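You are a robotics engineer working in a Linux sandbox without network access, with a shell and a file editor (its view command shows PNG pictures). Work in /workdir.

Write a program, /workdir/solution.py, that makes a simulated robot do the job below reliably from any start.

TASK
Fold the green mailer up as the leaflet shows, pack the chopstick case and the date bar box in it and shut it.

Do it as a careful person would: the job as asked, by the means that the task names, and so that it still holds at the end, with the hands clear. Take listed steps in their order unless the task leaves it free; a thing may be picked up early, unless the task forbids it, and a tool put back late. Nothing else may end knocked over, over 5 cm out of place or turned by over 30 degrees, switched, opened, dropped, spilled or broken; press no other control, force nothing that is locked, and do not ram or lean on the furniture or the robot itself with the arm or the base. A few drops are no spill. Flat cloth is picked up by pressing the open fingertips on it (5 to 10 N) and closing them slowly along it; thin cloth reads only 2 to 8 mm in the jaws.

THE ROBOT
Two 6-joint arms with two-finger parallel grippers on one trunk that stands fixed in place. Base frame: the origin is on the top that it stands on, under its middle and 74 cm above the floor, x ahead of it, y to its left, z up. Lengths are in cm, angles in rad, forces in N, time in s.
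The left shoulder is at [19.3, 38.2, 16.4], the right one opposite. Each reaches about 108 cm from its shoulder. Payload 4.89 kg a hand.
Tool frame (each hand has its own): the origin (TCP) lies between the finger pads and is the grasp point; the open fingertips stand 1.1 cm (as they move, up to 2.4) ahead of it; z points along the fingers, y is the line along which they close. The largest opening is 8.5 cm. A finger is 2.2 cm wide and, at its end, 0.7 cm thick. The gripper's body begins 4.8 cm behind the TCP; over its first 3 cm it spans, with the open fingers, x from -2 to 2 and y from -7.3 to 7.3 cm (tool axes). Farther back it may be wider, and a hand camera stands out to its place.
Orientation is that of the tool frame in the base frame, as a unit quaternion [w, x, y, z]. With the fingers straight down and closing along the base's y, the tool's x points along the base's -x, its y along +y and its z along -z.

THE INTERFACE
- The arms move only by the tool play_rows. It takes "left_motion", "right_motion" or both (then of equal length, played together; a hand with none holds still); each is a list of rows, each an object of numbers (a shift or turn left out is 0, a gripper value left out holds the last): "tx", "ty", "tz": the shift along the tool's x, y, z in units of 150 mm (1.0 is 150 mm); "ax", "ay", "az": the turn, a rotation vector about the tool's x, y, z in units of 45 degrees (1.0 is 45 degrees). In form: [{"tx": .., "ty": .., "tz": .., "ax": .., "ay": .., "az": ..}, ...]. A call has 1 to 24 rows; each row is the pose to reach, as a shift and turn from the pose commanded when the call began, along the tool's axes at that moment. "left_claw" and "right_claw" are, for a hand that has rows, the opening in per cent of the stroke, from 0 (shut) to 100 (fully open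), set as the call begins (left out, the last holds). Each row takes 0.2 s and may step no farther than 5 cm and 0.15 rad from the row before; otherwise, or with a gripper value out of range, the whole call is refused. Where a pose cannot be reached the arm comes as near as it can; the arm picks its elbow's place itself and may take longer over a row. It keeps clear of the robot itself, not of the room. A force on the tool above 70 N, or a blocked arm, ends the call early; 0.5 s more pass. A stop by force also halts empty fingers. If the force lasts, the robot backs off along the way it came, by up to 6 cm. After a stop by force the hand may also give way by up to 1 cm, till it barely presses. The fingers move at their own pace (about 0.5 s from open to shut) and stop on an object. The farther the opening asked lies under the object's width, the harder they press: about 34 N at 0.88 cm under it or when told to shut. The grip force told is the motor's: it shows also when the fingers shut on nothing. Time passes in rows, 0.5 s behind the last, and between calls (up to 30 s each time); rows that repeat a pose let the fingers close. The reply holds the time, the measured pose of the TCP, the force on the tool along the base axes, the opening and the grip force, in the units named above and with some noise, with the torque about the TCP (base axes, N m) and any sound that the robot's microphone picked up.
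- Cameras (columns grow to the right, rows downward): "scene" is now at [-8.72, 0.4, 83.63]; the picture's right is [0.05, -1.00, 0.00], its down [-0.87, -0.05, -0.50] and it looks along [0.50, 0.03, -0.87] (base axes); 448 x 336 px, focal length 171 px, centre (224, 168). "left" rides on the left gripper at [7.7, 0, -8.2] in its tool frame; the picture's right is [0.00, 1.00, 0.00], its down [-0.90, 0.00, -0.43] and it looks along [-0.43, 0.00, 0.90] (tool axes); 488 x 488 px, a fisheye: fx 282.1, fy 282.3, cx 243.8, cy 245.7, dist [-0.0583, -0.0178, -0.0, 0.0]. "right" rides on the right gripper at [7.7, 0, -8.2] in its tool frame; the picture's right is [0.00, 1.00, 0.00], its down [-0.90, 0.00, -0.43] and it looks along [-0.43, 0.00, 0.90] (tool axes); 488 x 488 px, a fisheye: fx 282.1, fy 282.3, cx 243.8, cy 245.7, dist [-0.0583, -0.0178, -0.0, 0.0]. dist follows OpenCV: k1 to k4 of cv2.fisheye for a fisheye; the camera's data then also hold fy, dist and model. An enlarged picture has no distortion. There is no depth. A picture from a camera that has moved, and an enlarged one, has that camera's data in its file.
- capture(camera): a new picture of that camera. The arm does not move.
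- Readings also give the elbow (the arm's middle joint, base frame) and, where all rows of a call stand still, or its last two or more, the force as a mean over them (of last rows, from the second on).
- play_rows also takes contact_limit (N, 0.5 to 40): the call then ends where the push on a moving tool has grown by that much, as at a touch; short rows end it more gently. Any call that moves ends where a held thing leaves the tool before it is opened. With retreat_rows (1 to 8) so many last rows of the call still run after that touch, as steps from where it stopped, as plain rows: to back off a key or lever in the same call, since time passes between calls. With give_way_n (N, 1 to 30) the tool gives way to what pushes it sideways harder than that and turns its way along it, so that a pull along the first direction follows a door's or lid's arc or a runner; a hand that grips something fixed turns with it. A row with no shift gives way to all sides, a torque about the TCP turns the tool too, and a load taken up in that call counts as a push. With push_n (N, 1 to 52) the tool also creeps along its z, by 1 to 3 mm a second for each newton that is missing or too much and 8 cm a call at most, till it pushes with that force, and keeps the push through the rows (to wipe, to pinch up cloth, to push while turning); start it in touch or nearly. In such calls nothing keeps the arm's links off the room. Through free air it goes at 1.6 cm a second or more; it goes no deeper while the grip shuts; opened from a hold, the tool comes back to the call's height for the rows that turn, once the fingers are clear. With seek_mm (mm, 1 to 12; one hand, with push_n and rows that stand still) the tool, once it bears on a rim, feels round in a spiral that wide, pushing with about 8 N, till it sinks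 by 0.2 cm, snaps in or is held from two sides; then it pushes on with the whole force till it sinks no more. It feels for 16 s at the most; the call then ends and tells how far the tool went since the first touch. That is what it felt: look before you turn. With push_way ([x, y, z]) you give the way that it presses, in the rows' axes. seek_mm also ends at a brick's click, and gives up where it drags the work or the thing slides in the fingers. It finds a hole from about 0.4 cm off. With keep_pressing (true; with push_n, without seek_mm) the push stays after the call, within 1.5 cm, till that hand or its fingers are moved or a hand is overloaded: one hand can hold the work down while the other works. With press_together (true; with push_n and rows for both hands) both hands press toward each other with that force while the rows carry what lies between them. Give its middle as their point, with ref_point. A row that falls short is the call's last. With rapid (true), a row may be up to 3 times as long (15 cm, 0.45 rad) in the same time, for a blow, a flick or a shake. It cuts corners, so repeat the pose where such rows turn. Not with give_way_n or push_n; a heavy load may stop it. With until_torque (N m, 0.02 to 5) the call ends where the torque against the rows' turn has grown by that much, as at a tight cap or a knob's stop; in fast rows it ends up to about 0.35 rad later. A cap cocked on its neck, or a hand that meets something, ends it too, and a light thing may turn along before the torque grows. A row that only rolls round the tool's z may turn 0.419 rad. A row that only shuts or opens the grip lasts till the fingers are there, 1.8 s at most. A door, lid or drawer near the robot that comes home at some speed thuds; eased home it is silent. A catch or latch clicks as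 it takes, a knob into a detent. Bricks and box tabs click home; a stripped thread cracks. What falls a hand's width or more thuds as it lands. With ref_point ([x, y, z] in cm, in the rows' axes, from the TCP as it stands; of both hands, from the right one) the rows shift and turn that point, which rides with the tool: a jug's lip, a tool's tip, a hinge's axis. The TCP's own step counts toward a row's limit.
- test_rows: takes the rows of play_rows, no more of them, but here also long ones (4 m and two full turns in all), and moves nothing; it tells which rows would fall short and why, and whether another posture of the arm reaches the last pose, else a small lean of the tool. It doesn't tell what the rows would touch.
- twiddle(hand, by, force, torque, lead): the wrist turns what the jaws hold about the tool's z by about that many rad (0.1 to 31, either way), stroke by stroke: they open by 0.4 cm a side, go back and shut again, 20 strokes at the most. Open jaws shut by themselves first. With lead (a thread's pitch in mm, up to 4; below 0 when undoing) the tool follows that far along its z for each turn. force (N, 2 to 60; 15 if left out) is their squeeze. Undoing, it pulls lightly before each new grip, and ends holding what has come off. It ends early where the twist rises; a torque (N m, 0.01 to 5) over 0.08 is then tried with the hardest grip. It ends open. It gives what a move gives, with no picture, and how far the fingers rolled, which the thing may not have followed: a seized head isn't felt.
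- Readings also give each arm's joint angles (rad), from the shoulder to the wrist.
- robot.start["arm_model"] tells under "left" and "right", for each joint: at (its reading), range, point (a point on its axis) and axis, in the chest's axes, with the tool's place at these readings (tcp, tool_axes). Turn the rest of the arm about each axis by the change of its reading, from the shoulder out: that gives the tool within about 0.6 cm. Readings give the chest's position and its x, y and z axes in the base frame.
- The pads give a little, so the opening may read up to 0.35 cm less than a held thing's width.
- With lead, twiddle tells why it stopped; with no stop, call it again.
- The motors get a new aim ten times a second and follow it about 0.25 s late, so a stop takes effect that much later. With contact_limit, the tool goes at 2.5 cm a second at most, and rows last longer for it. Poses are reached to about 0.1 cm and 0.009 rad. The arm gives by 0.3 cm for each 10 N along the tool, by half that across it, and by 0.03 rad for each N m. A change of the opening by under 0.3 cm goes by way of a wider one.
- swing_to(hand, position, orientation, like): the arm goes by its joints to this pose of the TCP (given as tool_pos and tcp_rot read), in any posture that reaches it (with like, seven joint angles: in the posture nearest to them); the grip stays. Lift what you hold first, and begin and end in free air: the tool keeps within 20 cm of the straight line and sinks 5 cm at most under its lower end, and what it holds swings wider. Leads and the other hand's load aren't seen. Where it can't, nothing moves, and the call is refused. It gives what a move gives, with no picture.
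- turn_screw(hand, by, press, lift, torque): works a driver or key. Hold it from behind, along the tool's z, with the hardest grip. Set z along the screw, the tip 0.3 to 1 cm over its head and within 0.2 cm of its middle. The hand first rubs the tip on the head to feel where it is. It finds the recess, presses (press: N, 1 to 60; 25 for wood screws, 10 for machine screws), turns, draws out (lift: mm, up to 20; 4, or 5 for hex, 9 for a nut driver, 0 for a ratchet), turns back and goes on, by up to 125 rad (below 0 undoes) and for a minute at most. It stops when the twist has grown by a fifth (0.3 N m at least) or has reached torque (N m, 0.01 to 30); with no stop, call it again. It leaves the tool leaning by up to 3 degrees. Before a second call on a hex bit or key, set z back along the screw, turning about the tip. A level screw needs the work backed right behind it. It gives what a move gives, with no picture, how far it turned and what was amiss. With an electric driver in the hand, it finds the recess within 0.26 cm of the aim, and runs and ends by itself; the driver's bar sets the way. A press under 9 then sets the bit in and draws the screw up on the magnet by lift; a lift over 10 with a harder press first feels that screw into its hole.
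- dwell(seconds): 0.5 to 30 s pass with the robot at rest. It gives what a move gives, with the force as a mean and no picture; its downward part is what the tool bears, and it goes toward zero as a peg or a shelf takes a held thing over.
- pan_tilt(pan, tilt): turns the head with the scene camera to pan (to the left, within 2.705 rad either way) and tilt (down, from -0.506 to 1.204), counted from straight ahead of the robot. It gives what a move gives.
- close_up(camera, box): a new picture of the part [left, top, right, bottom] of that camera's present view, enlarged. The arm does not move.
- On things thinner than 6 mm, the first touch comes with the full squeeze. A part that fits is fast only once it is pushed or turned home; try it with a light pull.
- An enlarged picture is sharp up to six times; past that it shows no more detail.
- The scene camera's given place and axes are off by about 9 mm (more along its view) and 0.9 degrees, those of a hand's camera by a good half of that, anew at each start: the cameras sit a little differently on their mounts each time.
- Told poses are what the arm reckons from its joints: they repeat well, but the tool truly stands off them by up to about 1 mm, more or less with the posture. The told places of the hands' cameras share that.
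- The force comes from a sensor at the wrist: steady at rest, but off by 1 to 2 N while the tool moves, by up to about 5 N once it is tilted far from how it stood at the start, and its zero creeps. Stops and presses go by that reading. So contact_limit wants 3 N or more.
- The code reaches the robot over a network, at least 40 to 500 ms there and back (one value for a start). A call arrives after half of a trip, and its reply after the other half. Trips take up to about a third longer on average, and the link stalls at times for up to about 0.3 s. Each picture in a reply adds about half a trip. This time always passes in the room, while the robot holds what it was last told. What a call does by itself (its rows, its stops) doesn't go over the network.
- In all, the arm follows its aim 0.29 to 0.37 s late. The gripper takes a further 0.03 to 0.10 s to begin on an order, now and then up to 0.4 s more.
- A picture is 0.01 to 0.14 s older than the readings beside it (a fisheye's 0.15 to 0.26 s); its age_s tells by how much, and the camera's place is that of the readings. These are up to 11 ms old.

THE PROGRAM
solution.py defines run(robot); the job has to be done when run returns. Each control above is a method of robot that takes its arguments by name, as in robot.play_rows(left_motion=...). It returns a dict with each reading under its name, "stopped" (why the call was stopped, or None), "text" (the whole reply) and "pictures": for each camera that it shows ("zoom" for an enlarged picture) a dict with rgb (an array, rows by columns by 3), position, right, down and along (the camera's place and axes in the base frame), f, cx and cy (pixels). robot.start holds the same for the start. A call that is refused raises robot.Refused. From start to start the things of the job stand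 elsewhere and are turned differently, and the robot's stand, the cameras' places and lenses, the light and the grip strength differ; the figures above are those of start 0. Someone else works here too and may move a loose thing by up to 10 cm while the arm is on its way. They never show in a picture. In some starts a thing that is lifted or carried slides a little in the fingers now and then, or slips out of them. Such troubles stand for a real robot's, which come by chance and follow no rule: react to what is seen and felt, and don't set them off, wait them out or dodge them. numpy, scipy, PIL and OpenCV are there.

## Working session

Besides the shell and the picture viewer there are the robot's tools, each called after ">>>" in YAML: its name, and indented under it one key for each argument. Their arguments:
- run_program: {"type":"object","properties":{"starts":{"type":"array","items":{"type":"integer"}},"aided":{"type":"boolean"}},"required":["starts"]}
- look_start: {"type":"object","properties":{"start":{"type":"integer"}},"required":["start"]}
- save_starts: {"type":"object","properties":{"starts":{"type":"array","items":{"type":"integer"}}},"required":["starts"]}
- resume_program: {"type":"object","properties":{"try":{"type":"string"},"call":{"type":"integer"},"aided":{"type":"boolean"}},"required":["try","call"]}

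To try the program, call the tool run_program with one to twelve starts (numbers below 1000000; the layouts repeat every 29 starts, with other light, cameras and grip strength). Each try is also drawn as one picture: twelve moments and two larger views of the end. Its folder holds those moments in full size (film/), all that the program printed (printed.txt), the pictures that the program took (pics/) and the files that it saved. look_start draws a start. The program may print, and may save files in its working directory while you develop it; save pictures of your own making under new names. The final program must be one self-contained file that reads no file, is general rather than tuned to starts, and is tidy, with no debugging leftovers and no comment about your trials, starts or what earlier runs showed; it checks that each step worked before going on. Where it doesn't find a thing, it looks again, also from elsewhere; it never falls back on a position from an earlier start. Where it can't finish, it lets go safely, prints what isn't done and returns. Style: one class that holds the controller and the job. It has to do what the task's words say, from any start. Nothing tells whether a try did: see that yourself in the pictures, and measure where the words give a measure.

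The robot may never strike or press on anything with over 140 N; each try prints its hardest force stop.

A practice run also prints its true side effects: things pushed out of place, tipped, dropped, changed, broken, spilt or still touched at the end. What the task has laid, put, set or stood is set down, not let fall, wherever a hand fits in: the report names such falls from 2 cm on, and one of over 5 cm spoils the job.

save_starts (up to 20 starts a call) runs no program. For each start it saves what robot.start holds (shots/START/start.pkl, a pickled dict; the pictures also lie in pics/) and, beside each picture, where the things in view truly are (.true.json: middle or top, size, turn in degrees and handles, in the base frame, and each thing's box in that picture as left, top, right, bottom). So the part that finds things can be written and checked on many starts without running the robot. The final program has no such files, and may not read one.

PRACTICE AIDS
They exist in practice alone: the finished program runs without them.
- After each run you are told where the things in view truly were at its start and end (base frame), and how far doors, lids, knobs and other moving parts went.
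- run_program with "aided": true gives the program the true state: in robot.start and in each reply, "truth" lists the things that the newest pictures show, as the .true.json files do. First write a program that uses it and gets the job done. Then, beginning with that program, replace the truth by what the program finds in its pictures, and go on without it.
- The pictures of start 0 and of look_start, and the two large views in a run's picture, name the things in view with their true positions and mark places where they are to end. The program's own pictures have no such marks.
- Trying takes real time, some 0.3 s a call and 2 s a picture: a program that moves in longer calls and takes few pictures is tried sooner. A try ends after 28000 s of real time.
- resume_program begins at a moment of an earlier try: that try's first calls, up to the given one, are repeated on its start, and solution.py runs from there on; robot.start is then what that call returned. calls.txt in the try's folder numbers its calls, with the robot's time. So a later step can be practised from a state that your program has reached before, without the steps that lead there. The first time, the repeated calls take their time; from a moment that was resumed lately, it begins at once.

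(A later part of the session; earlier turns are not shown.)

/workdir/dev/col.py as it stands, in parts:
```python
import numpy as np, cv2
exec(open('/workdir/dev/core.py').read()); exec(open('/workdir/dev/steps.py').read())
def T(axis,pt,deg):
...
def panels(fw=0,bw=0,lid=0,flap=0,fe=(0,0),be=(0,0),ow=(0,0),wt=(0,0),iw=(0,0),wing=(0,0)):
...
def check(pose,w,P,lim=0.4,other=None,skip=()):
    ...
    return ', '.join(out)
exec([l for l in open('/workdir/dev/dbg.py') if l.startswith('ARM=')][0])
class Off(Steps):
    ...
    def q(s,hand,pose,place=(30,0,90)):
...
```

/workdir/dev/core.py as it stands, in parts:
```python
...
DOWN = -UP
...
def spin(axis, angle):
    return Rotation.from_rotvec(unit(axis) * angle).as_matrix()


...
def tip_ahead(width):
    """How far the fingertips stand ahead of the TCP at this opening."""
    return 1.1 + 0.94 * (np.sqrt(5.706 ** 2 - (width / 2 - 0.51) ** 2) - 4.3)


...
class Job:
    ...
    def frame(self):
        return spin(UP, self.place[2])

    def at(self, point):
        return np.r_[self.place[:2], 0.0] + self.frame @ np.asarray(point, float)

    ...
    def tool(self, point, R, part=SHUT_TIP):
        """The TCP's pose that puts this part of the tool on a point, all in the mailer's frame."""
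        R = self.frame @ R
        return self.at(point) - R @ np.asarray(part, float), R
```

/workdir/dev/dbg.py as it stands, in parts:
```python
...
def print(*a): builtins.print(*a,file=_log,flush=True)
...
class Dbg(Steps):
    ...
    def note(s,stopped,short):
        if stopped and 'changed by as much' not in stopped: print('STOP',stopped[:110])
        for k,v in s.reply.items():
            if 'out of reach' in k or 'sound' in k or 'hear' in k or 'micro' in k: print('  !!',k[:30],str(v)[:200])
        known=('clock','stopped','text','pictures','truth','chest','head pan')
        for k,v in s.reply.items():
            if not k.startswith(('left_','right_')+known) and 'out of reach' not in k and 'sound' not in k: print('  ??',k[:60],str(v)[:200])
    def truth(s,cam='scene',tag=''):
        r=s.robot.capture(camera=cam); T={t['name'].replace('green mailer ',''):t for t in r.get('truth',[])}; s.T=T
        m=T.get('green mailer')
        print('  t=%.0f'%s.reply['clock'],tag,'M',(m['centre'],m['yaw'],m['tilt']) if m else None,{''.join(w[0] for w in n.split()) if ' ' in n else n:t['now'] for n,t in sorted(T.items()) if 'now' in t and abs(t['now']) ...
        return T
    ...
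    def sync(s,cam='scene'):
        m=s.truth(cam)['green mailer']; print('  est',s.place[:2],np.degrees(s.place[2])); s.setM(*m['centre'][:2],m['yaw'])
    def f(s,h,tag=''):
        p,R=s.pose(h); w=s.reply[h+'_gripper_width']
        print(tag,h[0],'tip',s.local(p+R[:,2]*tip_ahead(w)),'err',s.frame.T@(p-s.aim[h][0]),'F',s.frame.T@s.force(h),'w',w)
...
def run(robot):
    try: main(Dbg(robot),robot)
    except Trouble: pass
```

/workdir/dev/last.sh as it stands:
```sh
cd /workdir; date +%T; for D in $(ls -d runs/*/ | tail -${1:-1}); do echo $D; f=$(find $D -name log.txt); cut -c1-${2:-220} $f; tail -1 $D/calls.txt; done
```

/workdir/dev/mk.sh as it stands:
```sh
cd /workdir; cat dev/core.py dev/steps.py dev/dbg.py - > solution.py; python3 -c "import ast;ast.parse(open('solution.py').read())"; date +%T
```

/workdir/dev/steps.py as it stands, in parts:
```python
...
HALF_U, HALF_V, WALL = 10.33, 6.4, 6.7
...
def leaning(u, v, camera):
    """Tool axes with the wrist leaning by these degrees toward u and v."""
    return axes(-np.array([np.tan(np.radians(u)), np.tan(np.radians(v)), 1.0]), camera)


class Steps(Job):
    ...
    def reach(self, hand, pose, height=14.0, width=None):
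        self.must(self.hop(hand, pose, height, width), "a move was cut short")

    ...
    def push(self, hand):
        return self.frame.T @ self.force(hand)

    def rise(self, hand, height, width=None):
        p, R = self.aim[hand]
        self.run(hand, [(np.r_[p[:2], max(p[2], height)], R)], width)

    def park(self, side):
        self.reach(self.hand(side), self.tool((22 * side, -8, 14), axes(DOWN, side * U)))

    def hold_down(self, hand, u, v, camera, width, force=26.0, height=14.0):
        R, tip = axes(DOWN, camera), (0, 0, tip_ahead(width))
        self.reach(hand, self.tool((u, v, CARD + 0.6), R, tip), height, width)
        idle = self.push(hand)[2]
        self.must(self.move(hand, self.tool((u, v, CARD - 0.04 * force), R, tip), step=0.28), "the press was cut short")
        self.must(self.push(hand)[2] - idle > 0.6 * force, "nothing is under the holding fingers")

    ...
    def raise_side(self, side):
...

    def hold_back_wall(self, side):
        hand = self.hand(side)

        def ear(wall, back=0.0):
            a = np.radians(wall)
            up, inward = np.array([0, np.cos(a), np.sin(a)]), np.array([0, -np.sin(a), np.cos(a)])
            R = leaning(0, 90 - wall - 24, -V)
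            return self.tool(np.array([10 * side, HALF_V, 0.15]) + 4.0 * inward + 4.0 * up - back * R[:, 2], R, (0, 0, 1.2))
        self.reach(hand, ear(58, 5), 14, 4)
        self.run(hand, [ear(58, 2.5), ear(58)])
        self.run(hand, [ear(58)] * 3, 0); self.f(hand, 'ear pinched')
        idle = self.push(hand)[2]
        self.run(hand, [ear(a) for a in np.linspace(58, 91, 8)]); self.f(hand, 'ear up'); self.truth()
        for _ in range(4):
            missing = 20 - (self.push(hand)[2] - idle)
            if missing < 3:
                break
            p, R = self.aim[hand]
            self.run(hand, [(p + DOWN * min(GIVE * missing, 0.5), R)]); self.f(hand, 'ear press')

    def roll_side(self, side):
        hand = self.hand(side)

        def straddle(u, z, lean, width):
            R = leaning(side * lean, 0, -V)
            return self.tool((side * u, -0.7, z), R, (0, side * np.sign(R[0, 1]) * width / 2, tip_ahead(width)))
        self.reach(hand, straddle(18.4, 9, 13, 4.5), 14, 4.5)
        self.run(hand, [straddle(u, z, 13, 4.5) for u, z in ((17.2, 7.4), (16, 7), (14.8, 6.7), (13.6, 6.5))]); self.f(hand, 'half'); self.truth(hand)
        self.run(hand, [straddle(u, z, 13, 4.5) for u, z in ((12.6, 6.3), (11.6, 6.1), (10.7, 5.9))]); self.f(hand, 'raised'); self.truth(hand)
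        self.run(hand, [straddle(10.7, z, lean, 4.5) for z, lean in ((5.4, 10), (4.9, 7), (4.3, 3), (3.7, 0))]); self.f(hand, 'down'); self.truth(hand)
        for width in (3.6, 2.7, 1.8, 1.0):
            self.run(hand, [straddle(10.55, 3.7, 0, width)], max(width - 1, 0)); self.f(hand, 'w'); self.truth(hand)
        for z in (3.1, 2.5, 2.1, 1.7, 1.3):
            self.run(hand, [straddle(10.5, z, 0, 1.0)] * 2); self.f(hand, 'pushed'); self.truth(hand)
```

```bash
cd /workdir && bash dev/last.sh 1 220
```

```text
15:17:17
runs/027_start0/
  t=232  M ([29.8, 0.0, 0.2], 92.0, 0) {'bw': 92.1, 'fw': 83.2, 'lbe': 88.4, 'lfe': 91.9, 'rfe': 92.1, 'riw': 87.0, 'rwt': 10.9}
  est [0. 0.] 0.0
  ?? left joints allow a turn about the tool's z of [0.175, -5.76]
  ?? left joints allow a turn about the tool's z of [0.349, -5.76]
half l tip [11.48 -0.71  6.93] err [ 0.06 -0.01 -0.08] F [ 1.52  0.45 -0.2 ] w 4.54
  t=237  M ([29.8, 0.0, 0.2], 92.0, 0) {'bw': 92.1, 'lbe': 88.4, 'lfe': 91.9, 'rfe': 92.1, 'riw': 103.9, 'rlw': 1.2, 'row': 50.6, 'rwt': 12.5}
  ?? left joints allow a turn about the tool's z of [0.349, -5.585]
raised l tip [ 8.66 -0.78  6.8 ] err [ 0.1  -0.08  0.36] F [ 2.96 -1.1   6.7 ] w 4.75
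  t=238  M ([29.8, 0.0, 0.2], 92.0, 0) {'bw': 92.1, 'fw': 92.1, 'lbe': 88.4, 'lfe': 91.9, 'riw': 98.7, 'rlw': 1.2, 'row': 72.8, 'rwt': 17.5}
  ?? left joints allow a turn about the tool's z of [0.524, -5.411]
down l tip [ 8.29 -0.83  4.75] err [-0.15 -0.12  0.38] F [-3.27 -1.89 10.5 ] w 7.42
  t=240  M ([29.9, 0.0, 0.2], 92.0, 0) {'bw': 92.1, 'fw': 89.9, 'lbe': 88.3, 'lfe': 91.9, 'rfe': 127.1, 'riw': 102.5, 'rlw': 1.2, 'row': 70.0, 'rwt': 14.1}
  ?? left joints allow a turn about the tool's z of [0.524, -5.411]
w l tip [ 8.62 -0.82  4.74] err [-0.12 -0.12  0.33] F [-1.54 -1.05 10.  ] w 7.2
  t=242  M ([29.9, 0.0, 0.2], 92.0, 0) {'bw': 92.1, 'fw': 88.8, 'lbe': 88.3, 'lfe': 91.9, 'rfe': 110.5, 'riw': 102.8, 'rlw': 1.2, 'row': 68.3, 'rwt': 14.1}
  ?? left joints allow a turn about the tool's z of [0.524, -5.411]
w l tip [ 8.99 -0.78  4.82] err [-0.2  -0.08  0.34] F [-6.16 -1.49  8.8 ] w 7.16
  t=243  M ([29.9, 0.0, 0.2], 92.0, 0) {'bw': 92.1, 'fw': 88.1, 'lbe': 88.3, 'lfe': 91.9, 'rfe': 93.3, 'riw': 103.0, 'rlw': 1.2, 'row': 66.5, 'rwt': 14.0}
  ?? left joints allow a turn about the tool's z of [0.524, -5.585]
w l tip [ 9.49 -0.75  4.87] err [-0.15 -0.05  0.34] F [-5.33 -0.71  8.6 ] w 7.16
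  t=244  M ([29.9, 0.0, 0.2], 92.0, 0) {'bw': 92.1, 'fw': 87.8, 'lbe': 88.3, 'lfe': 91.9, 'rfe': 87.0, 'riw': 103.3, 'rlw': 1.2, 'row': 65.0, 'rwt': 13.7}
  ?? left joints allow a turn about the tool's z of [0.524, -5.585]
w l tip [ 9.88 -0.78  4.85] err [-0.17 -0.08  0.31] F [-4.98  0.57  8.3 ] w 7.16
  t=245  M ([29.9, 0.0, 0.2], 92.0, 0) {'bw': 92.1, 'fw': 87.6, 'lbe': 88.3, 'lfe': 91.9, 'rfe': 86.7, 'riw': 103.7, 'rlw': 1.2, 'row': 63.3, 'rwt': 13.5}
  ?? left joints allow a turn about the tool's z of [0.524, -5.585]
pushed l tip [ 9.93 -0.77  4.43] err [-0.07 -0.07  0.28] F [-0.76 -1.67  7.8 ] w 7.81
  t=247  M ([29.9, 0.0, 0.2], 92.0, 0) {'bw': 92.1, 'fw': 87.6, 'lbe': 88.3, 'lfe': 91.9, 'rfe': 86.7, 'riw': 103.7, 'rlw': 1.2, 'row': 63.1, 'rwt': 13.5}
  ?? left joints allow a turn about the tool's z of [0.524, -5.585]
pushed l tip [10.04 -0.71  4.14] err [ 0.04 -0.01  0.27] F [-0.19  0.21  8.1 ] w 8.64
  t=249  M ([29.9, 0.0, 0.2], 92.0, 0) {'bw': 92.1, 'fw': 87.6, 'lbe': 88.3, 'lfe': 91.9, 'rfe': 86.7, 'riw': 103.7, 'rlw': 1.2, 'row': 63.1, 'rwt': 13.5}
  ?? left joints allow a turn about the tool's z of [0.524, -5.585]
pushed l tip [ 9.99 -0.75  4.05] err [-0.01 -0.05  0.52] F [ 3.27  1.89 16.1 ] w 8.78
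  t=250  M ([29.9, 0.0, 0.2], 92.0, 0) {'bw': 92.1, 'fw': 87.6, 'lbe': 88.3, 'lfe': 91.9, 'rfe': 86.8, 'riw': 103.7, 'rlw': 1.2, 'row': 63.1, 'rwt': 13.5}
  ?? left joints allow a turn about the tool's z of [0.524, -5.585]
pushed l tip [10.01 -0.73  3.76] err [ 0.01 -0.03  0.63] F [ 2.17  1.93 17.  ] w 8.78
  t=251  M ([29.9, 0.0, 0.2], 92.0, 0) {'bw': 92.1, 'fw': 87.6, 'lbe': 88.2, 'lfe': 91.9, 'rfe': 86.8, 'riw': 103.7, 'rlw': 1.2, 'row': 63.2, 'rwt': 13.5}
  ?? left joints allow a turn about the tool's z of [0.524, -5.585]
pushed l tip [ 9.95 -0.78  3.36] err [-0.05 -0.08  0.63] F [ 0.96 -1.23 18.  ] w 8.78
  t=253  M ([29.9, 0.0, 0.2], 92.0, 0) {'bw': 92.1, 'fw': 87.6, 'lbe': 88.2, 'lfe': 91.9, 'rfe': 86.8, 'riw': 103.8, 'rlw': 1.2, 'row': 63.2, 'rwt': 13.5}
  ?? left joints allow a turn about the tool's z of [0.524, -5.585]
  t=260  M ([29.9, 0.0, 0.2], 92.0, 0) {'bw': 92.1, 'fw': 87.6, 'lbe': 88.2, 'lfe': 91.9, 'rfe': 86.7, 'riw': 103.7, 'rlw': 1.2, 'row': 63.0, 'rwt': 13.5}
STOP stopped in row 3 (left hand): the held thing left the tool; the commanded pose is now the measured one
  ?? left joints allow a turn about the tool's z of [0.524, -5.585]
  ?? left joints allow a turn about the tool's z of [0.524, -5.585]
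  t=262  M ([29.9, 0.0, 0.2], 92.0, 0) {'bw': 92.0, 'lbe': 88.2, 'lfe': 91.8, 'rfe': 86.6, 'riw': 89.9, 'rlw': 1.2}
146 262.4 s capture
```

```bash
cd /workdir && python3 - <<'E'
s=open('/workdir/dev/steps.py').read()
i=s.index("        self.reach(hand, straddle(18.4, 9, 13, 4.5), 14, 4.5)")
s=s[:i]+'''
        def raising(angle):
            a = np.radians(angle)
            return straddle(HALF_U + 5.7 * np.cos(a) + 0.15 * np.sin(a), 0.15 + 5.7 * np.sin(a), 15, 8.5)
        self.reach(hand, straddle(17.2, 3.4, 13, 8.5), 16, 8.5)
        self.run(hand, [raising(a) for a in (35, 45, 55, 65, 75, 83)] + [straddle(10.85, 6.1, 30, 8.5)]); self.f(hand, 'raised'); self.truth(hand)
        for width in (7.3, 6.1, 4.9):
            self.run(hand, [straddle(10.85, 6.1, 30, width)], width)
        self.f(hand, 'narrow'); self.truth(hand)
        self.run(hand, [straddle(10.75, z, lean, 4.9) for z, lean in ((6.0, 24), (5.8, 18), (5.4, 12), (4.8, 7), (4.2, 3), (3.6, 0))]); self.f(hand, 'down'); self.truth(hand)
        for width in (3.9, 2.9, 1.9, 1.0):
            self.run(hand, [straddle(10.55, 3.6, 0, width)], max(width - 1, 0)); self.f(hand, 'w'); self.truth(hand)
        for z in (3.0, 2.4, 2.0, 1.6, 1.2):
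            self.run(hand, [straddle(10.5, z, 0, 1.0)] * 2); self.f(hand, 'pushed'); self.truth(hand)
'''
open('/workdir/dev/steps.py','w').write(s)
s=open('/workdir/dev/dbg.py').read()
s=s.replace("k.startswith(('left_','right_')+known)","k.startswith(('left_','right_','left joints','right joints')+known)")
open('/workdir/dev/dbg.py','w').write(s)
E
bash dev/mk.sh <<'E'
def main(b,robot):
    b.sync()
    p,R=b.aim['right']; h=b.at((0,6.4,.15)); Q=spin(b.frame@U,np.radians(-5))
    b.run('right',[(h+Q@(p-h)+DOWN*0.15,Q@R)]); b.f('right'); b.truth()
    b.roll_side(1)
    b.run('left',[b.aim['left']]*3,4); b.truth('left'); b.rise('left',16); b.truth()
E
```

```text
15:18:38
```

>>> resume_program:
  try: "026_start0"
  call: 115
  aided: true

```text
start 0: the program ran to its end; ended at 261 s after 34 calls; force stops 0; side effects: parcel left back ear is still touched; picture: runs/028_start0/film.png
truly, at the start (base frame, cm): green mailer middle [25.3, 2.1, 0.2], turned 79.0 degrees; chopstick case middle [20.5, -36.6, 1.0], turned 145.0 degrees; green mailer inside top [24.9, 2.2, 0.3], turned 79.0 degrees; date bar box middle [19.1, 33.5, 1.0], turned 45.0 degrees; green mailer left front ear middle [32.4, -12.4, 0.2], turned to -0.0 degrees (shut 90.0, open 0.0); green mailer front wall middle [34.9, 0.3, 0.2], turned to 0.0 degrees (shut 90.0, open 0.0)
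truly, at the end (base frame, cm): green mailer middle [29.8, 0.0, 0.3], turned 91.0 degrees; chopstick case middle [20.5, -36.6, 1.0], turned 145.0 degrees; green mailer inside top [29.4, 0.0, 0.4], turned 91.0 degrees; date bar box middle [19.1, 33.5, 1.0], turned 45.0 degrees; green mailer left back ear middle [26.6, -10.1, 3.3], turned to 88.7 degrees (shut 90.0, open 0.0); green mailer left front ear middle [33.9, -9.8, 3.7], turned to 91.8 degrees (shut 90.0, open 0.0); green mailer left outer wall middle [30.1, -13.6, 0.2], turned to 0.7 degrees (shut 90.0, open 0.0); green mailer right lid wing middle [23.3, 11.5, 13.4], turned to -2.6 degrees (shut 90.0, open 0.0); green mailer right wall top middle [29.6, 10.2, 7.3], turned to 40.3 degrees (shut 90.0, open 0.0); green mailer left lid wing middle [23.9, -11.9, 13.2], turned to 0.1 degrees (shut 90.0, open 0.0); green mailer left wall top middle [30.2, -17.3, 0.2], turned to -0.0 degrees (shut 90.0, open 0.0); green mailer back wall middle [23.5, -0.1, 3.6], turned to 91.4 degrees (shut 90.0, open 0.0); green mailer right inner wall middle [29.6, 7.7, 5.2], turned to 96.6 degrees (shut 90.0, open 0.0); green mailer left inner wall middle [30.2, -21.0, 0.2], turned to -0.0 degrees (shut 90.0, open 0.0); green mailer right outer wall middle [29.6, 10.4, 3.7], turned to 89.3 degrees (shut 90.0, open 0.0); green mailer lid middle [23.6, -0.2, 13.2], turned to -0.6 degrees (shut 90.0, open 0.0)
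truly, parts that move: green mailer left front ear turns from 90 (shut) to 0 (open) degrees: -0 at the start, -0 to 91.9 on the way, 91.8 at the end; green mailer front wall turns from 90 (shut) to 0 (open) degrees: 0 at the start, 0 to 84 on the way, 84 at the end; green mailer left back ear turns from 90 (shut) to 0 (open) degrees: 88.4 at the start, 88.4 to 89.8 on the way, 88.7 at the end; green mailer left outer wall turns from 90 (shut) to 0 (open) degrees: 0.5 at the start, 0.5 to 0.9 on the way, 0.7 at the end; green mailer left lid wing turns from 90 (shut) to 0 (open) degrees: 0.1 at the start, 0.1 to 0.1 on the way, 0.1 at the end; green mailer left wall top turns from 90 (shut) to 0 (open) degrees: -0 at the start, -0 to -0 on the way, -0 at the end; green mailer back wall turns from 90 (shut) to 0 (open) degrees: 92.1 at the start, 90.6 to 92.1 on the way, 91.4 at the end; green mailer left inner wall turns from 90 (shut) to 0 (open) degrees: -0 at the start, -0 to -0 on the way, -0 at the end
```

```bash
cd /workdir && bash dev/last.sh 1 220
```

```text
15:22:13
runs/028_start0/
  t=232  M ([29.8, 0.0, 0.2], 92.0, 0) {'bw': 92.1, 'fw': 83.2, 'lbe': 88.4, 'lfe': 91.9, 'rfe': 92.1, 'riw': 87.0, 'rwt': 10.9}
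  est [0. 0.] 0.0
 r tip [-10.06   3.14   3.14] err [ 0.01 -0.25 -0.15] F [-1.08 -5.17 14.  ] w 0.32
  t=233  M ([29.8, 0.0, 0.2], 92.0, 0) {'bw': 90.6, 'fw': 83.2, 'lbe': 88.5, 'lfe': 91.9, 'rfe': 92.1, 'riw': 87.0, 'rwt': 10.9}
raised l tip [ 7.19 -0.72  8.23] err [ 0.02 -0.02 -0.01] F [ 2.91  0.1  -1.6 ] w 8.53
  t=239  M ([29.8, 0.0, 0.3], 91.0, 1) {'bw': 90.9, 'lbe': 88.9, 'lfe': 91.9, 'rbe': 89.3, 'rfe': 92.0, 'riw': 86.9, 'row': 84.0, 'rwt': 10.9}
narrow l tip [ 8.78 -0.71  7.27] err [ 0.05 -0.01 -0.06] F [ 3.29 -0.41 -1.1 ] w 4.9
  t=244  M ([29.8, 0.0, 0.2], 91.0, 1) {'bw': 91.1, 'lbe': 88.9, 'lfe': 91.9, 'rbe': 90.2, 'rfe': 92.0, 'riw': 86.9, 'row': 84.6, 'rwt': 10.9}
down l tip [ 8.35 -0.69  3.65] err [0.05 0.01 0.05] F [-0.32 -0.69  0.7 ] w 4.9
  t=246  M ([29.8, 0.0, 0.2], 91.0, 0) {'fw': 84.0, 'lbe': 89.0, 'lfe': 91.9, 'rbe': 90.2, 'rfe': 89.0, 'riw': 119.4, 'row': 86.8, 'rwt': 14.5}
w l tip [ 8.76 -0.69  3.48] err [ 0.15  0.01 -0.03] F [ 3.18 -0.71  0.1 ] w 2.95
  t=247  M ([29.8, -0.2, 0.2], 91.0, 0) {'bw': 91.4, 'lbe': 89.7, 'lfe': 91.8, 'rbe': 90.3, 'rfe': 90.6, 'riw': 131.9, 'rlw': -2.4, 'row': 90.4, 'rwt': 16.0}
w l tip [ 9.13 -0.67  3.49] err [ 0.02  0.03 -0.07] F [ 0.32  0.69 -0.2 ] w 2.23
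  t=248  M ([29.8, -0.2, 0.2], 91.0, 0) {'bw': 91.4, 'lbe': 89.8, 'lfe': 91.8, 'rbe': 90.5, 'rfe': 89.9, 'riw': 132.4, 'rlw': -2.8, 'row': 90.4, 'rwt': 25.2}
w l tip [ 9.57 -0.66  3.55] err [-0.04  0.03 -0.04] F [-1.97  0.87 -1.2 ] w 1.51
  t=250  M ([29.8, -0.1, 0.2], 91.0, 0) {'bw': 91.3, 'lbe': 89.3, 'lfe': 91.8, 'rbe': 90.1, 'rfe': 89.9, 'riw': 128.2, 'rlw': -2.9, 'row': 90.4, 'rwt': 40.6}
w l tip [10.03 -0.66  3.52] err [-0.04  0.03 -0.08] F [-2.7  2.9 -1.1] w 0.97
  t=251  M ([29.8, 0.1, 0.2], 91.0, 0) {'bw': 91.3, 'lbe': 88.6, 'lfe': 91.8, 'rbe': 90.0, 'rfe': 90.0, 'riw': 123.6, 'rlw': -2.6, 'row': 90.5, 'rwt': 55.5}
pushed l tip [10.06 -0.65  3.35] err [0.04 0.05 0.35] F [1.7  2.94 9.9 ] w 0.94
  t=252  M ([29.8, 0.1, 0.2], 91.0, 0) {'bw': 91.3, 'lbe': 88.5, 'lfe': 91.8, 'rbe': 89.9, 'rfe': 90.0, 'riw': 121.5, 'rlw': -2.4, 'row': 90.4, 'rwt': 58.0}
pushed l tip [10.04 -0.7   3.3 ] err [0.03 0.01 0.9 ] F [ 4.04  6.66 26.7 ] w 0.94
  t=254  M ([29.8, 0.1, 0.2], 91.0, 0) {'bw': 91.3, 'lbe': 88.5, 'lfe': 91.8, 'rbe': 90.0, 'rfe': 90.0, 'riw': 120.6, 'rlw': -2.3, 'row': 90.4, 'rwt': 59.0}
pushed l tip [10.03 -0.77  2.97] err [ 0.02 -0.06  0.97] F [ 3.98  5.16 26.8 ] w 0.94
  t=255  M ([29.8, 0.1, 0.2], 91.0, 0) {'bw': 91.3, 'lbe': 88.6, 'lfe': 91.8, 'rbe': 90.0, 'rfe': 90.0, 'riw': 120.0, 'rlw': -2.3, 'row': 90.4, 'rwt': 59.6}
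pushed l tip [10.03 -0.83  2.61] err [ 0.02 -0.12  1.01] F [ 4.72  3.24 27.3 ] w 0.94
  t=256  M ([29.8, 0.1, 0.2], 91.0, 0) {'bw': 91.3, 'lbe': 88.6, 'lfe': 91.8, 'rbe': 90.0, 'rfe': 90.0, 'riw': 119.6, 'rlw': -2.3, 'row': 90.4, 'rwt': 60.0}
pushed l tip [10.02 -0.9   2.18] err [ 0.02 -0.18  0.98] F [ 4.26  1.75 27.6 ] w 0.97
  t=257  M ([29.8, 0.1, 0.2], 91.0, 0) {'bw': 91.3, 'lbe': 88.6, 'lfe': 91.8, 'rbe': 90.0, 'rfe': 90.0, 'riw': 119.3, 'rlw': -2.3, 'row': 90.4, 'rwt': 60.3}
  t=260  M ([29.8, 0.0, 0.2], 91.0, 0) {'bw': 91.3, 'lbe': 88.7, 'lfe': 91.8, 'rbe': 89.6, 'rfe': 89.5, 'riw': 116.5, 'rlw': -2.3, 'row': 89.4, 'rwt': 44.3}
  t=261  M ([29.8, 0.0, 0.3], 91.0, 1) {'bw': 91.4, 'lbe': 88.7, 'lfe': 91.8, 'riw': 97.1, 'rlw': -2.6, 'row': 89.3, 'rwt': 40.4}
149 261.0 s capture
```

```bash
cd /workdir && cat > tmp/e2.py <<'E'
import sys; sys.path.insert(0,'/workdir/dev')
from col import *
b=Off()
P=panels(fw=88,bw=91,be=(90,90),fe=(90,90),ow=(0,90),wt=(0,88),iw=(0,92))
for v,z,l in ((-.7,3.6,0),(1,3,-15),(2.5,2.5,-30),(4,2.2,-42),(4,1.5,-42),(4,1.2,-42),(4.5,1.5,-45)):
    p=b.tool((10,v,z),leaning(0,l,-V)); print((v,z,l),b.q('left',p),check(p,1.1,P,.8,skip=[a+'/'+c for a in('pad','fol','knk') for c in ('ow+','iw+','wt+','fe+','be+')]))
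E
python3 tmp/e2.py
python3 - <<'E'
s=open('/workdir/dev/steps.py').read()
i=s.index("        for z in (3.0, 2.4, 2.0, 1.6, 1.2):")
s=s[:i]+'''        deep = lambda v, z, lean: self.tool((side * 10.02, v, z), leaning(0, -lean, -V))
        self.run(hand, [self.aim[hand]] * 2, 1.3); self.f(hand, 'loose'); self.truth(hand)
        self.run(hand, [deep(1, 3.2, 15), deep(2.5, 2.9, 30), deep(4, 2.6, 42)]); self.f(hand, 'leant'); self.truth(hand)
        for z in (2.2, 1.8, 1.4, 1.0, 0.6, 0.2):
            self.run(hand, [deep(4, z, 42)] * 2); self.f(hand, 'pushed'); self.truth(hand)
            if self.push(hand)[2] > 40: break
        self.run(hand, [self.aim[hand]] * 3, 0); self.f(hand, 'shut'); self.truth(hand)
'''
s=s.replace("""self.f(hand, 'raised'); self.truth(hand)""","").replace("        self.f(hand, 'narrow'); self.truth(hand)\n","").replace("max(width - 1, 0)); self.f(hand, 'w'); self.truth(hand)","max(width - 1, 0))")
open('/workdir/dev/steps.py','w').write(s)
E
bash dev/mk.sh <<'E'
def main(b,robot):
    b.sync()
    p,R=b.aim['right']; h=b.at((0,6.4,.15)); Q=spin(b.frame@U,np.radians(-5))
    b.run('right',[(h+Q@(p-h)+DOWN*0.15,Q@R)]); b.f('right'); b.truth()
    b.roll_side(1)
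    b.run('left',[b.aim['left']]*3,3); b.truth('left'); b.rise('left',16); b.truth()
E
```

```text
(-0.7, 3.6, 0) q6 -147 m 13.5 
(1, 3, -15) q6 -152 m 16.1 
(2.5, 2.5, -30) q6 -157 m 18.6 
(4, 2.2, -42) q6 -161 m 20.1 palm/fe+ 0.75, palm/ow+ 0.48, palm/wt+ 0.32, palm/iw+ 0.45
(4, 1.5, -42) q6 -161 m 20.0 pad/base 0.45, palm/fe+ 0.05, palm/ow+ 0.02, palm/wt+ -0.04, palm/iw+ -0.01
(4, 1.2, -42) q6 -161 m 20.0 pad/base 0.15, palm/fe+ -0.15, palm/ow+ 0.02, palm/wt+ -0.02, palm/iw+ -0.01, body/fw 0.74, body/ow+ 0.79, body/wt+ 0.72
(4.5, 1.5, -45) q6 -162 m 20.3 pad/base 0.41, palm/fe+ -0.15, palm/ow+ 0.02, palm/wt+ -0.11, palm/iw+ -0.01, body/fw 0.45, body/fe+ 0.65, body/ow+ 0.47, body/wt+ 0.40, body/iw+ 0.70
15:25:12
```

>>> resume_program:
  try: "026_start0"
  call: 115
  aided: true

```text
start 0: the program ran to its end; ended at 263 s after 32 calls; force stops 0; side effects: parcel left back ear is still touched; picture: runs/029_start0/film.png
truly, at the start (base frame, cm): green mailer middle [25.3, 2.1, 0.2], turned 79.0 degrees; chopstick case middle [20.5, -36.6, 1.0], turned 145.0 degrees; green mailer inside top [24.9, 2.2, 0.3], turned 79.0 degrees; date bar box middle [19.1, 33.5, 1.0], turned 45.0 degrees; green mailer left front ear middle [32.4, -12.4, 0.2], turned to -0.0 degrees (shut 90.0, open 0.0); green mailer front wall middle [34.9, 0.3, 0.2], turned to 0.0 degrees (shut 90.0, open 0.0)
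truly, at the end (base frame, cm): green mailer middle [29.0, 0.3, 0.2], turned 95.0 degrees; chopstick case middle [20.5, -36.6, 1.0], turned 145.0 degrees; green mailer inside top [28.6, 0.3, 0.3], turned 95.0 degrees; date bar box middle [19.1, 33.5, 1.0], turned 45.0 degrees; green mailer left back ear middle [26.5, -10.2, 3.3], turned to 84.9 degrees (shut 90.0, open 0.0); green mailer right lid wing middle [21.6, 11.3, 13.3], turned to -1.4 degrees (shut 90.0, open 0.0); green mailer left front ear middle [33.7, -9.2, 3.6], turned to 91.8 degrees (shut 90.0, open 0.0); green mailer left outer wall middle [30.3, -13.3, 0.2], turned to 0.6 degrees (shut 90.0, open 0.0); green mailer left lid wing middle [23.9, -12.0, 13.2], turned to 0.1 degrees (shut 90.0, open 0.0); green mailer left wall top middle [30.6, -17.0, 0.2], turned to -0.0 degrees (shut 90.0, open 0.0); green mailer right wall top middle [28.0, 10.2, 7.0], turned to 86.1 degrees (shut 90.0, open 0.0); green mailer back wall middle [22.7, -0.3, 3.6], turned to 91.2 degrees (shut 90.0, open 0.0); green mailer lid middle [22.8, -0.3, 13.1], turned to -0.8 degrees (shut 90.0, open 0.0); green mailer left inner wall middle [31.0, -20.6, 0.2], turned to -0.0 degrees (shut 90.0, open 0.0); green mailer right inner wall middle [28.0, 9.9, 3.7], turned to 93.2 degrees (shut 90.0, open 0.0); green mailer right outer wall middle [28.0, 10.6, 3.6], turned to 90.3 degrees (shut 90.0, open 0.0)
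truly, parts that move: green mailer left front ear turns from 90 (shut) to 0 (open) degrees: -0 at the start, -0 to 91.9 on the way, 91.8 at the end; green mailer front wall turns from 90 (shut) to 0 (open) degrees: 0 at the start, 0 to 84.2 on the way, 84.2 at the end; green mailer left back ear turns from 90 (shut) to 0 (open) degrees: 88.4 at the start, 84.7 to 89.7 on the way, 84.9 at the end; green mailer left outer wall turns from 90 (shut) to 0 (open) degrees: 0.5 at the start, 0.5 to 1 on the way, 0.6 at the end; green mailer left lid wing turns from 90 (shut) to 0 (open) degrees: 0.1 at the start, 0.1 to 0.1 on the way, 0.1 at the end; green mailer left wall top turns from 90 (shut) to 0 (open) degrees: -0 at the start, -0 to -0 on the way, -0 at the end; green mailer back wall turns from 90 (shut) to 0 (open) degrees: 92.1 at the start, 90.9 to 92.1 on the way, 91.2 at the end; green mailer left inner wall turns from 90 (shut) to 0 (open) degrees: -0 at the start, -0 to -0 on the way, -0 at the end
```

```bash
cd /workdir && bash dev/last.sh 1 220
```

```text
15:27:10
runs/029_start0/
  t=232  M ([29.8, 0.0, 0.2], 92.0, 0) {'bw': 92.1, 'fw': 83.2, 'lbe': 88.4, 'lfe': 91.9, 'rfe': 92.1, 'riw': 87.0, 'rwt': 10.9}
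  est [0. 0.] 0.0
 r tip [-10.05   3.13   3.12] err [ 0.02 -0.25 -0.17] F [-1.02 -3.37 15.7 ] w 0.32
  t=233  M ([29.8, 0.0, 0.2], 92.0, 0) {'bw': 91.0, 'fw': 83.2, 'lbe': 88.5, 'lfe': 91.9, 'rfe': 92.1, 'riw': 87.0, 'rwt': 10.9}
down l tip [ 8.3  -0.71  3.63] err [ 0.   -0.01  0.01] F [0.13 1.   1.8 ] w 5.0
  t=244  M ([29.9, 0.0, 0.2], 91.0, 0) {'fw': 84.2, 'lbe': 89.0, 'lfe': 91.9, 'rbe': 90.2, 'rfe': 89.0, 'riw': 119.4, 'rlw': -2.4, 'row': 86.6, 'rwt': 14.1}
loose l tip [ 9.97 -0.63  3.55] err [-0.09  0.05 -0.05] F [-1.89  0.37 -0.4 ] w 1.37
  t=251  M ([29.8, 0.1, 0.2], 91.0, 0) {'bw': 91.3, 'lbe': 88.5, 'lfe': 91.8, 'rbe': 89.9, 'rfe': 89.9, 'riw': 121.6, 'rlw': -2.1, 'row': 90.3, 'rwt': 52.8}
leant l tip [10.12  3.84  2.75] err [ 0.11 -0.16  0.18] F [ 4.97 -3.68  6.3 ] w 1.44
  t=253  M ([28.9, 0.3, 0.2], 96.0, 0) {'bw': 91.3, 'lbe': 84.7, 'lfe': 91.8, 'rbe': 90.1, 'rfe': 90.0, 'riw': 122.6, 'rlw': -2.5, 'row': 90.4, 'rwt': 52.1}
pushed l tip [10.12  3.8   2.59] err [ 0.12 -0.18  0.43] F [ 6.71  0.27 18.9 ] w 1.44
  t=254  M ([28.9, 0.3, 0.2], 96.0, 0) {'bw': 91.3, 'lbe': 84.7, 'lfe': 91.8, 'rbe': 90.1, 'rfe': 90.0, 'riw': 121.8, 'rlw': -2.5, 'row': 90.4, 'rwt': 53.1}
pushed l tip [10.14  3.76  2.48] err [ 0.13 -0.2   0.75] F [ 5.42  0.51 27.5 ] w 1.44
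  t=256  M ([28.9, 0.3, 0.2], 96.0, 0) {'bw': 91.3, 'lbe': 84.7, 'lfe': 91.8, 'rbe': 90.1, 'rfe': 90.0, 'riw': 120.9, 'rlw': -2.4, 'row': 90.4, 'rwt': 54.3}
pushed l tip [10.09  3.64  2.35] err [ 0.08 -0.29  1.04] F [ 5.99  2.59 39.2 ] w 1.48
  t=257  M ([28.9, 0.3, 0.2], 96.0, 0) {'bw': 91.3, 'lbe': 84.7, 'lfe': 91.8, 'rbe': 90.4, 'rfe': 90.3, 'riw': 117.2, 'rlw': -2.3, 'row': 90.4, 'rwt': 57.9}
pushed l tip [10.09  3.56  2.25] err [ 0.08 -0.35  1.36] F [ 6.11  5.79 51.1 ] w 1.51
  t=258  M ([28.9, 0.3, 0.2], 96.0, 0) {'bw': 91.3, 'lbe': 84.7, 'lfe': 91.8, 'rbe': 90.4, 'rfe': 90.3, 'riw': 112.3, 'rlw': -2.1, 'row': 90.4, 'rwt': 62.8}
shut l tip [10.21  3.6   2.21] err [ 0.21 -0.31  1.32] F [14.13  6.31 50.7 ] w 1.04
  t=260  M ([29.0, 0.3, 0.2], 96.0, 0) {'bw': 91.3, 'lbe': 84.8, 'lfe': 91.8, 'rbe': 89.9, 'rfe': 90.0, 'riw': 114.7, 'rlw': -1.9, 'row': 90.3, 'rwt': 65.1}
  !! heard click, click
  ?? heard click, click
  t=262  M ([29.0, 0.3, 0.2], 95.0, 0) {'bw': 91.2, 'lbe': 84.8, 'lfe': 91.8, 'rbe': 90.1, 'rfe': 90.1, 'riw': 95.3, 'rlw': -1.4, 'row': 90.4, 'rwt': 85.0}
  t=263  M ([29.0, 0.3, 0.2], 95.0, 0) {'bw': 91.2, 'lbe': 84.9, 'lfe': 91.8, 'riw': 93.2, 'rlw': -1.4, 'row': 90.3, 'rwt': 86.1}
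147 263.3 s capture
```

```bash
cd /workdir && cat > tmp/e2.py <<'E'
import sys; sys.path.insert(0,'/workdir/dev')
from col import *
b=Off(); side=-1
def ear(wall, back=0.0):
    a = np.radians(wall)
    up, inward = np.array([0, np.cos(a), np.sin(a)]), np.array([0, -np.sin(a), np.cos(a)])
    R = leaning(0, 68 - wall, -V)
    return b.tool(np.array([10 * side, HALF_V, 0.15]) + 4.0 * inward + 0.25 * up - back * R[:, 2], R)
def straddle(u, z, lean, width,lv=-16,v=2.7):
    R = spin(U,np.radians(-lv))@leaning(lean, 0, -V)
    return b.tool((u, v, z), R, (0, np.sign(R[0, 1]) * width / 2, tip_ahead(width)))
for wall,back,w in ((62,7,3),(62,0,3),(75,0,.3),(86,0,.3)):
    p=ear(wall,back); print(wall,b.q('right',p),check(p,w,panels(fw=83,bw=wall,be=(88,88),fe=(88,88)),.6,skip=('pad/be-','fol/be-','knk/be-')))
for a in ((17.2,3.4,8,8.5),(15.1,3.5,10,8.5),(13.2,5.3,13,8.5),(10.85,6.1,15,8.5),(10.85,6.1,28,8.5),(10.85,6.1,28,4.9),(10.75,3.6,0,4.9),(10.55,3.6,0,1),(11.1,2.9,0,2.2,-42),(11.1,1.7,0,2.2,-42)):
    p=straddle(*a); print(a,b.q('left',p),b.q('left',p,(29,0,88)),check(p,a[3],panels(fw=83,bw=88,be=(88,88),fe=(88,88)),.6,other=(ear(86),.3)))
E
python3 tmp/e2.py
```

```text
62 q6 -140 m 12.6 
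62 q6 -141 m 10.0 
75 q6 -147 m 13.0 
86 q6 -152 m 15.6 pad/base 0.03, pad/ow- 0.03, knk/fe- 0.03
(17.2, 3.4, 8, 8.5) q6 -159 m 12.0 q6 -160 m 11.8 
(15.1, 3.5, 10, 8.5) q6 -157 m 12.5 q6 -158 m 12.4 
(13.2, 5.3, 13, 8.5) q6 -156 m 13.3 q6 -157 m 13.1 
(10.85, 6.1, 15, 8.5) q6 -153 m 14.1 q6 -155 m 13.9 pad/be+ 0.53
(10.85, 6.1, 28, 8.5) q6 -160 m 10.6 q6 -162 m 10.6 pad/be+ 0.53
(10.85, 6.1, 28, 4.9) q6 -164 m  9.9 q6 -166 m  9.9 pad/be+ 0.53
(10.75, 3.6, 0, 4.9) q6 -149 m 16.4 q6 -150 m 16.2 pad/be+ 0.40
(10.55, 3.6, 0, 1) q6 -151 m 15.8 q6 -152 m 15.6 pad/be+ 0.21
(11.1, 2.9, 0, 2.2, -42) q6 -162 m 20.8 q6 -163 m 20.7 
(11.1, 1.7, 0, 2.2, -42) q6 -162 m 20.6 q6 -163 m 20.5 palm/fe+ 0.05
```

```bash
cd /workdir && python3 - <<'E'
s=open('/workdir/dev/steps.py').read()
i=s.index("    def hold_back_wall")
s=s[:i]+'''    def hold_back_wall(self, side, rest=62.0):
        hand = self.hand(side)

        def ear(wall, back=0.0):
            a = np.radians(wall)
            up, inward = np.array([0, np.cos(a), np.sin(a)]), np.array([0, -np.sin(a), np.cos(a)])
            R = leaning(0, 76 - wall, -V)
            return self.tool(np.array([10 * side, HALF_V, 0.15]) + 4.0 * inward + 0.15 * up - back * R[:, 2], R)
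        self.reach(hand, ear(rest, 7), 14, 3)
        self.run(hand, [ear(rest, 3.5), ear(rest)])
        self.run(hand, [ear(rest)] * 3, 0); self.f(hand, 'ear pinched')
        idle = self.push(hand)[2]
        self.run(hand, [ear(a) for a in np.linspace(rest, 86, 7)] + [ear(86, -d) for d in (0.3, 0.6, 0.9)]); self.f(hand, 'ear up'); self.truth()

    def roll_side(self, side):
        hand = self.hand(side)

        def straddle(u, z, lean, width, forward=16):
            """The outer finger's tip at u and z."""
            R = spin(U, np.radians(forward)) @ leaning(side * lean, 0, -V)
            return self.tool((side * u, 2.7, z), R, (0, side * np.sign(R[0, 1]) * width / 2, tip_ahead(width)))

        def raising(angle):
            a = np.radians(angle)
            return straddle(HALF_U + 5.7 * np.cos(a) + 0.15 * np.sin(a), 0.15 + 5.7 * np.sin(a), 14, 8.5)
        self.reach(hand, straddle(17.2, 3.4, 10, 8.5), 16, 8.5)
        self.run(hand, [raising(a) for a in (35, 45, 55, 65, 75, 83)] + [straddle(10.85, 6.1, 30, 8.5)])
        for width in (7.3, 6.1, 4.9):
            self.run(hand, [straddle(10.85, 6.1, 30, width)], width)
        self.run(hand, [straddle(10.75, z, lean, 4.9) for z, lean in ((6.0, 24), (5.8, 18), (5.4, 12), (4.8, 7), (4.2, 3), (3.6, 0))]); self.f(hand, 'down'); self.truth(hand)
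        for width in (3.9, 2.9, 1.9, 1.0):
            self.run(hand, [straddle(10.55, 3.6, 0, width)], max(width - 1, 0))
        self.f(hand, 'shut'); self.truth(hand)
        self.run(hand, [straddle(11.1, 3.6, 0, 2.2)] * 2 + [straddle(11.1, z, 0, 2.2, lean) for z, lean in ((3.5, 25), (3.3, 34), (3.1, 42))], 2.2); self.f(hand, 'leant'); self.truth(hand)
        for z in (2.5, 2.0, 1.6, 1.2, 0.8):
            self.run(hand, [straddle(11.1, z, 0, 2.2, 42)] * 2); self.f(hand, 'pushed'); self.truth(hand)
            if self.push(hand)[2] > 40 or 'heard' in self.reply: break
        self.run(hand, [self.aim[hand]] * 3, 0); self.f(hand, 'shut'); self.truth(hand)
        p, R = self.aim[hand]
        self.run(hand, [(p - R[:, 2] * d, R) for d in (0, 0, 0.5, 1, 2, 5, 9)], 2.5); self.truth(hand)
'''
open('/workdir/dev/steps.py','w').write(s)
s=open('/workdir/dev/dbg.py').read()
s=s.replace("'chest','head pan')","'chest','head pan','heard')")
open('/workdir/dev/dbg.py','w').write(s)
E
bash dev/mk.sh <<'E'
def main(b,robot):
    b.sync()
    b.hold_back_wall(-1)
    b.roll_side(1); b.park(1)
    b.run('right',[b.aim['right']]*2,2.5); b.rise('right',14); b.park(-1); b.sync()
    b.hold_down('left',4.5,0,U,4,24); b.truth()
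    b.raise_side(-1); b.roll_side(-1); b.park(-1); b.park(1); b.truth()
E
```

```text
15:29:28
```

>>> resume_program:
  try: "026_start0"
  call: 107
  aided: true

```text
start 0: the program ran to its end; ended at 321 s after 71 calls; force stops 1, the hardest at 84 N; side effects: parcel is still touched; parcel left side is still touched; parcel left roll is still touched; parcel left inner is still touched; picture: runs/030_start0/film.png
truly, at the start (base frame, cm): green mailer middle [25.3, 2.1, 0.2], turned 79.0 degrees; chopstick case middle [20.5, -36.6, 1.0], turned 145.0 degrees; green mailer inside top [24.9, 2.2, 0.3], turned 79.0 degrees; date bar box middle [19.1, 33.5, 1.0], turned 45.0 degrees; green mailer left front ear middle [32.4, -12.4, 0.2], turned to -0.0 degrees (shut 90.0, open 0.0); green mailer front wall middle [34.9, 0.3, 0.2], turned to 0.0 degrees (shut 90.0, open 0.0)
truly, at the end (base frame, cm): green mailer middle [30.1, 1.1, 0.2], turned 91.0 degrees; chopstick case middle [20.5, -36.6, 1.0], turned 145.0 degrees; green mailer inside top [29.7, 1.1, 0.3], turned 91.0 degrees; date bar box middle [19.1, 33.5, 1.0], turned 45.0 degrees; green mailer left wall top middle [30.3, -8.9, 7.2], turned to 1.4 degrees (shut 90.0, open 0.0); green mailer left inner wall middle [30.2, -5.8, 6.4], turned to 105.5 degrees (shut 90.0, open 0.0); green mailer left back ear middle [25.6, -8.5, 4.1], turned to 98.4 degrees (shut 90.0, open 0.0); green mailer left outer wall middle [30.3, -9.1, 3.5], turned to 92.7 degrees (shut 90.0, open 0.0); green mailer front wall middle [36.9, 1.2, 3.5], turned to 83.7 degrees (shut 90.0, open 0.0); green mailer right front ear middle [33.8, 11.3, 3.7], turned to 85.9 degrees (shut 90.0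, open 0.0); green mailer left front ear middle [34.6, -7.3, 3.6], turned to 122.3 degrees (shut 90.0, open 0.0); green mailer back wall middle [22.7, 1.0, 3.4], turned to 72.7 degrees (shut 90.0, open 0.0); green mailer right back ear middle [25.3, 11.0, 4.1], turned to 89.3 degrees (shut 90.0, open 0.0); green mailer right outer wall middle [29.9, 13.6, 2.7], turned to 49.0 degrees (shut 90.0, open 0.0); green mailer right inner wall middle [29.9, 12.7, 6.9], turned to 77.3 degrees (shut 90.0, open 0.0); green mailer left lid wing middle [20.0, -10.8, 12.6], turned to 0.0 degrees (shut 90.0, open 0.0)
truly, parts that move: green mailer left front ear turns from 90 (shut) to 0 (open) degrees: -0 at the start, -0.7 to 161 on the way, 122.3 at the end; green mailer front wall turns from 90 (shut) to 0 (open) degrees: 0 at the start, 0 to 83.7 on the way, 83.7 at the end; green mailer left outer wall turns from 90 (shut) to 0 (open) degrees: 0 at the start, -0.1 to 93.4 on the way, 92.7 at the end; green mailer left back ear turns from 90 (shut) to 0 (open) degrees: 0.1 at the start, 0.1 to 158 on the way, 98.4 at the end; green mailer back wall turns from 90 (shut) to 0 (open) degrees: 65.4 at the start, 60.5 to 88.2 on the way, 72.7 at the end; green mailer left wall top turns from 90 (shut) to 0 (open) degrees: -0 at the start, -0.3 to 25.1 on the way, 1.4 at the end; green mailer left inner wall turns from 90 (shut) to 0 (open) degrees: -0 at the start, -0 to 154.2 on the way, 105.5 at the end; green mailer right front ear turns from 90 (shut) to 0 (open) degrees: -0.7 at the start, -0.7 to 161.4 on the way, 85.9 at the end
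```

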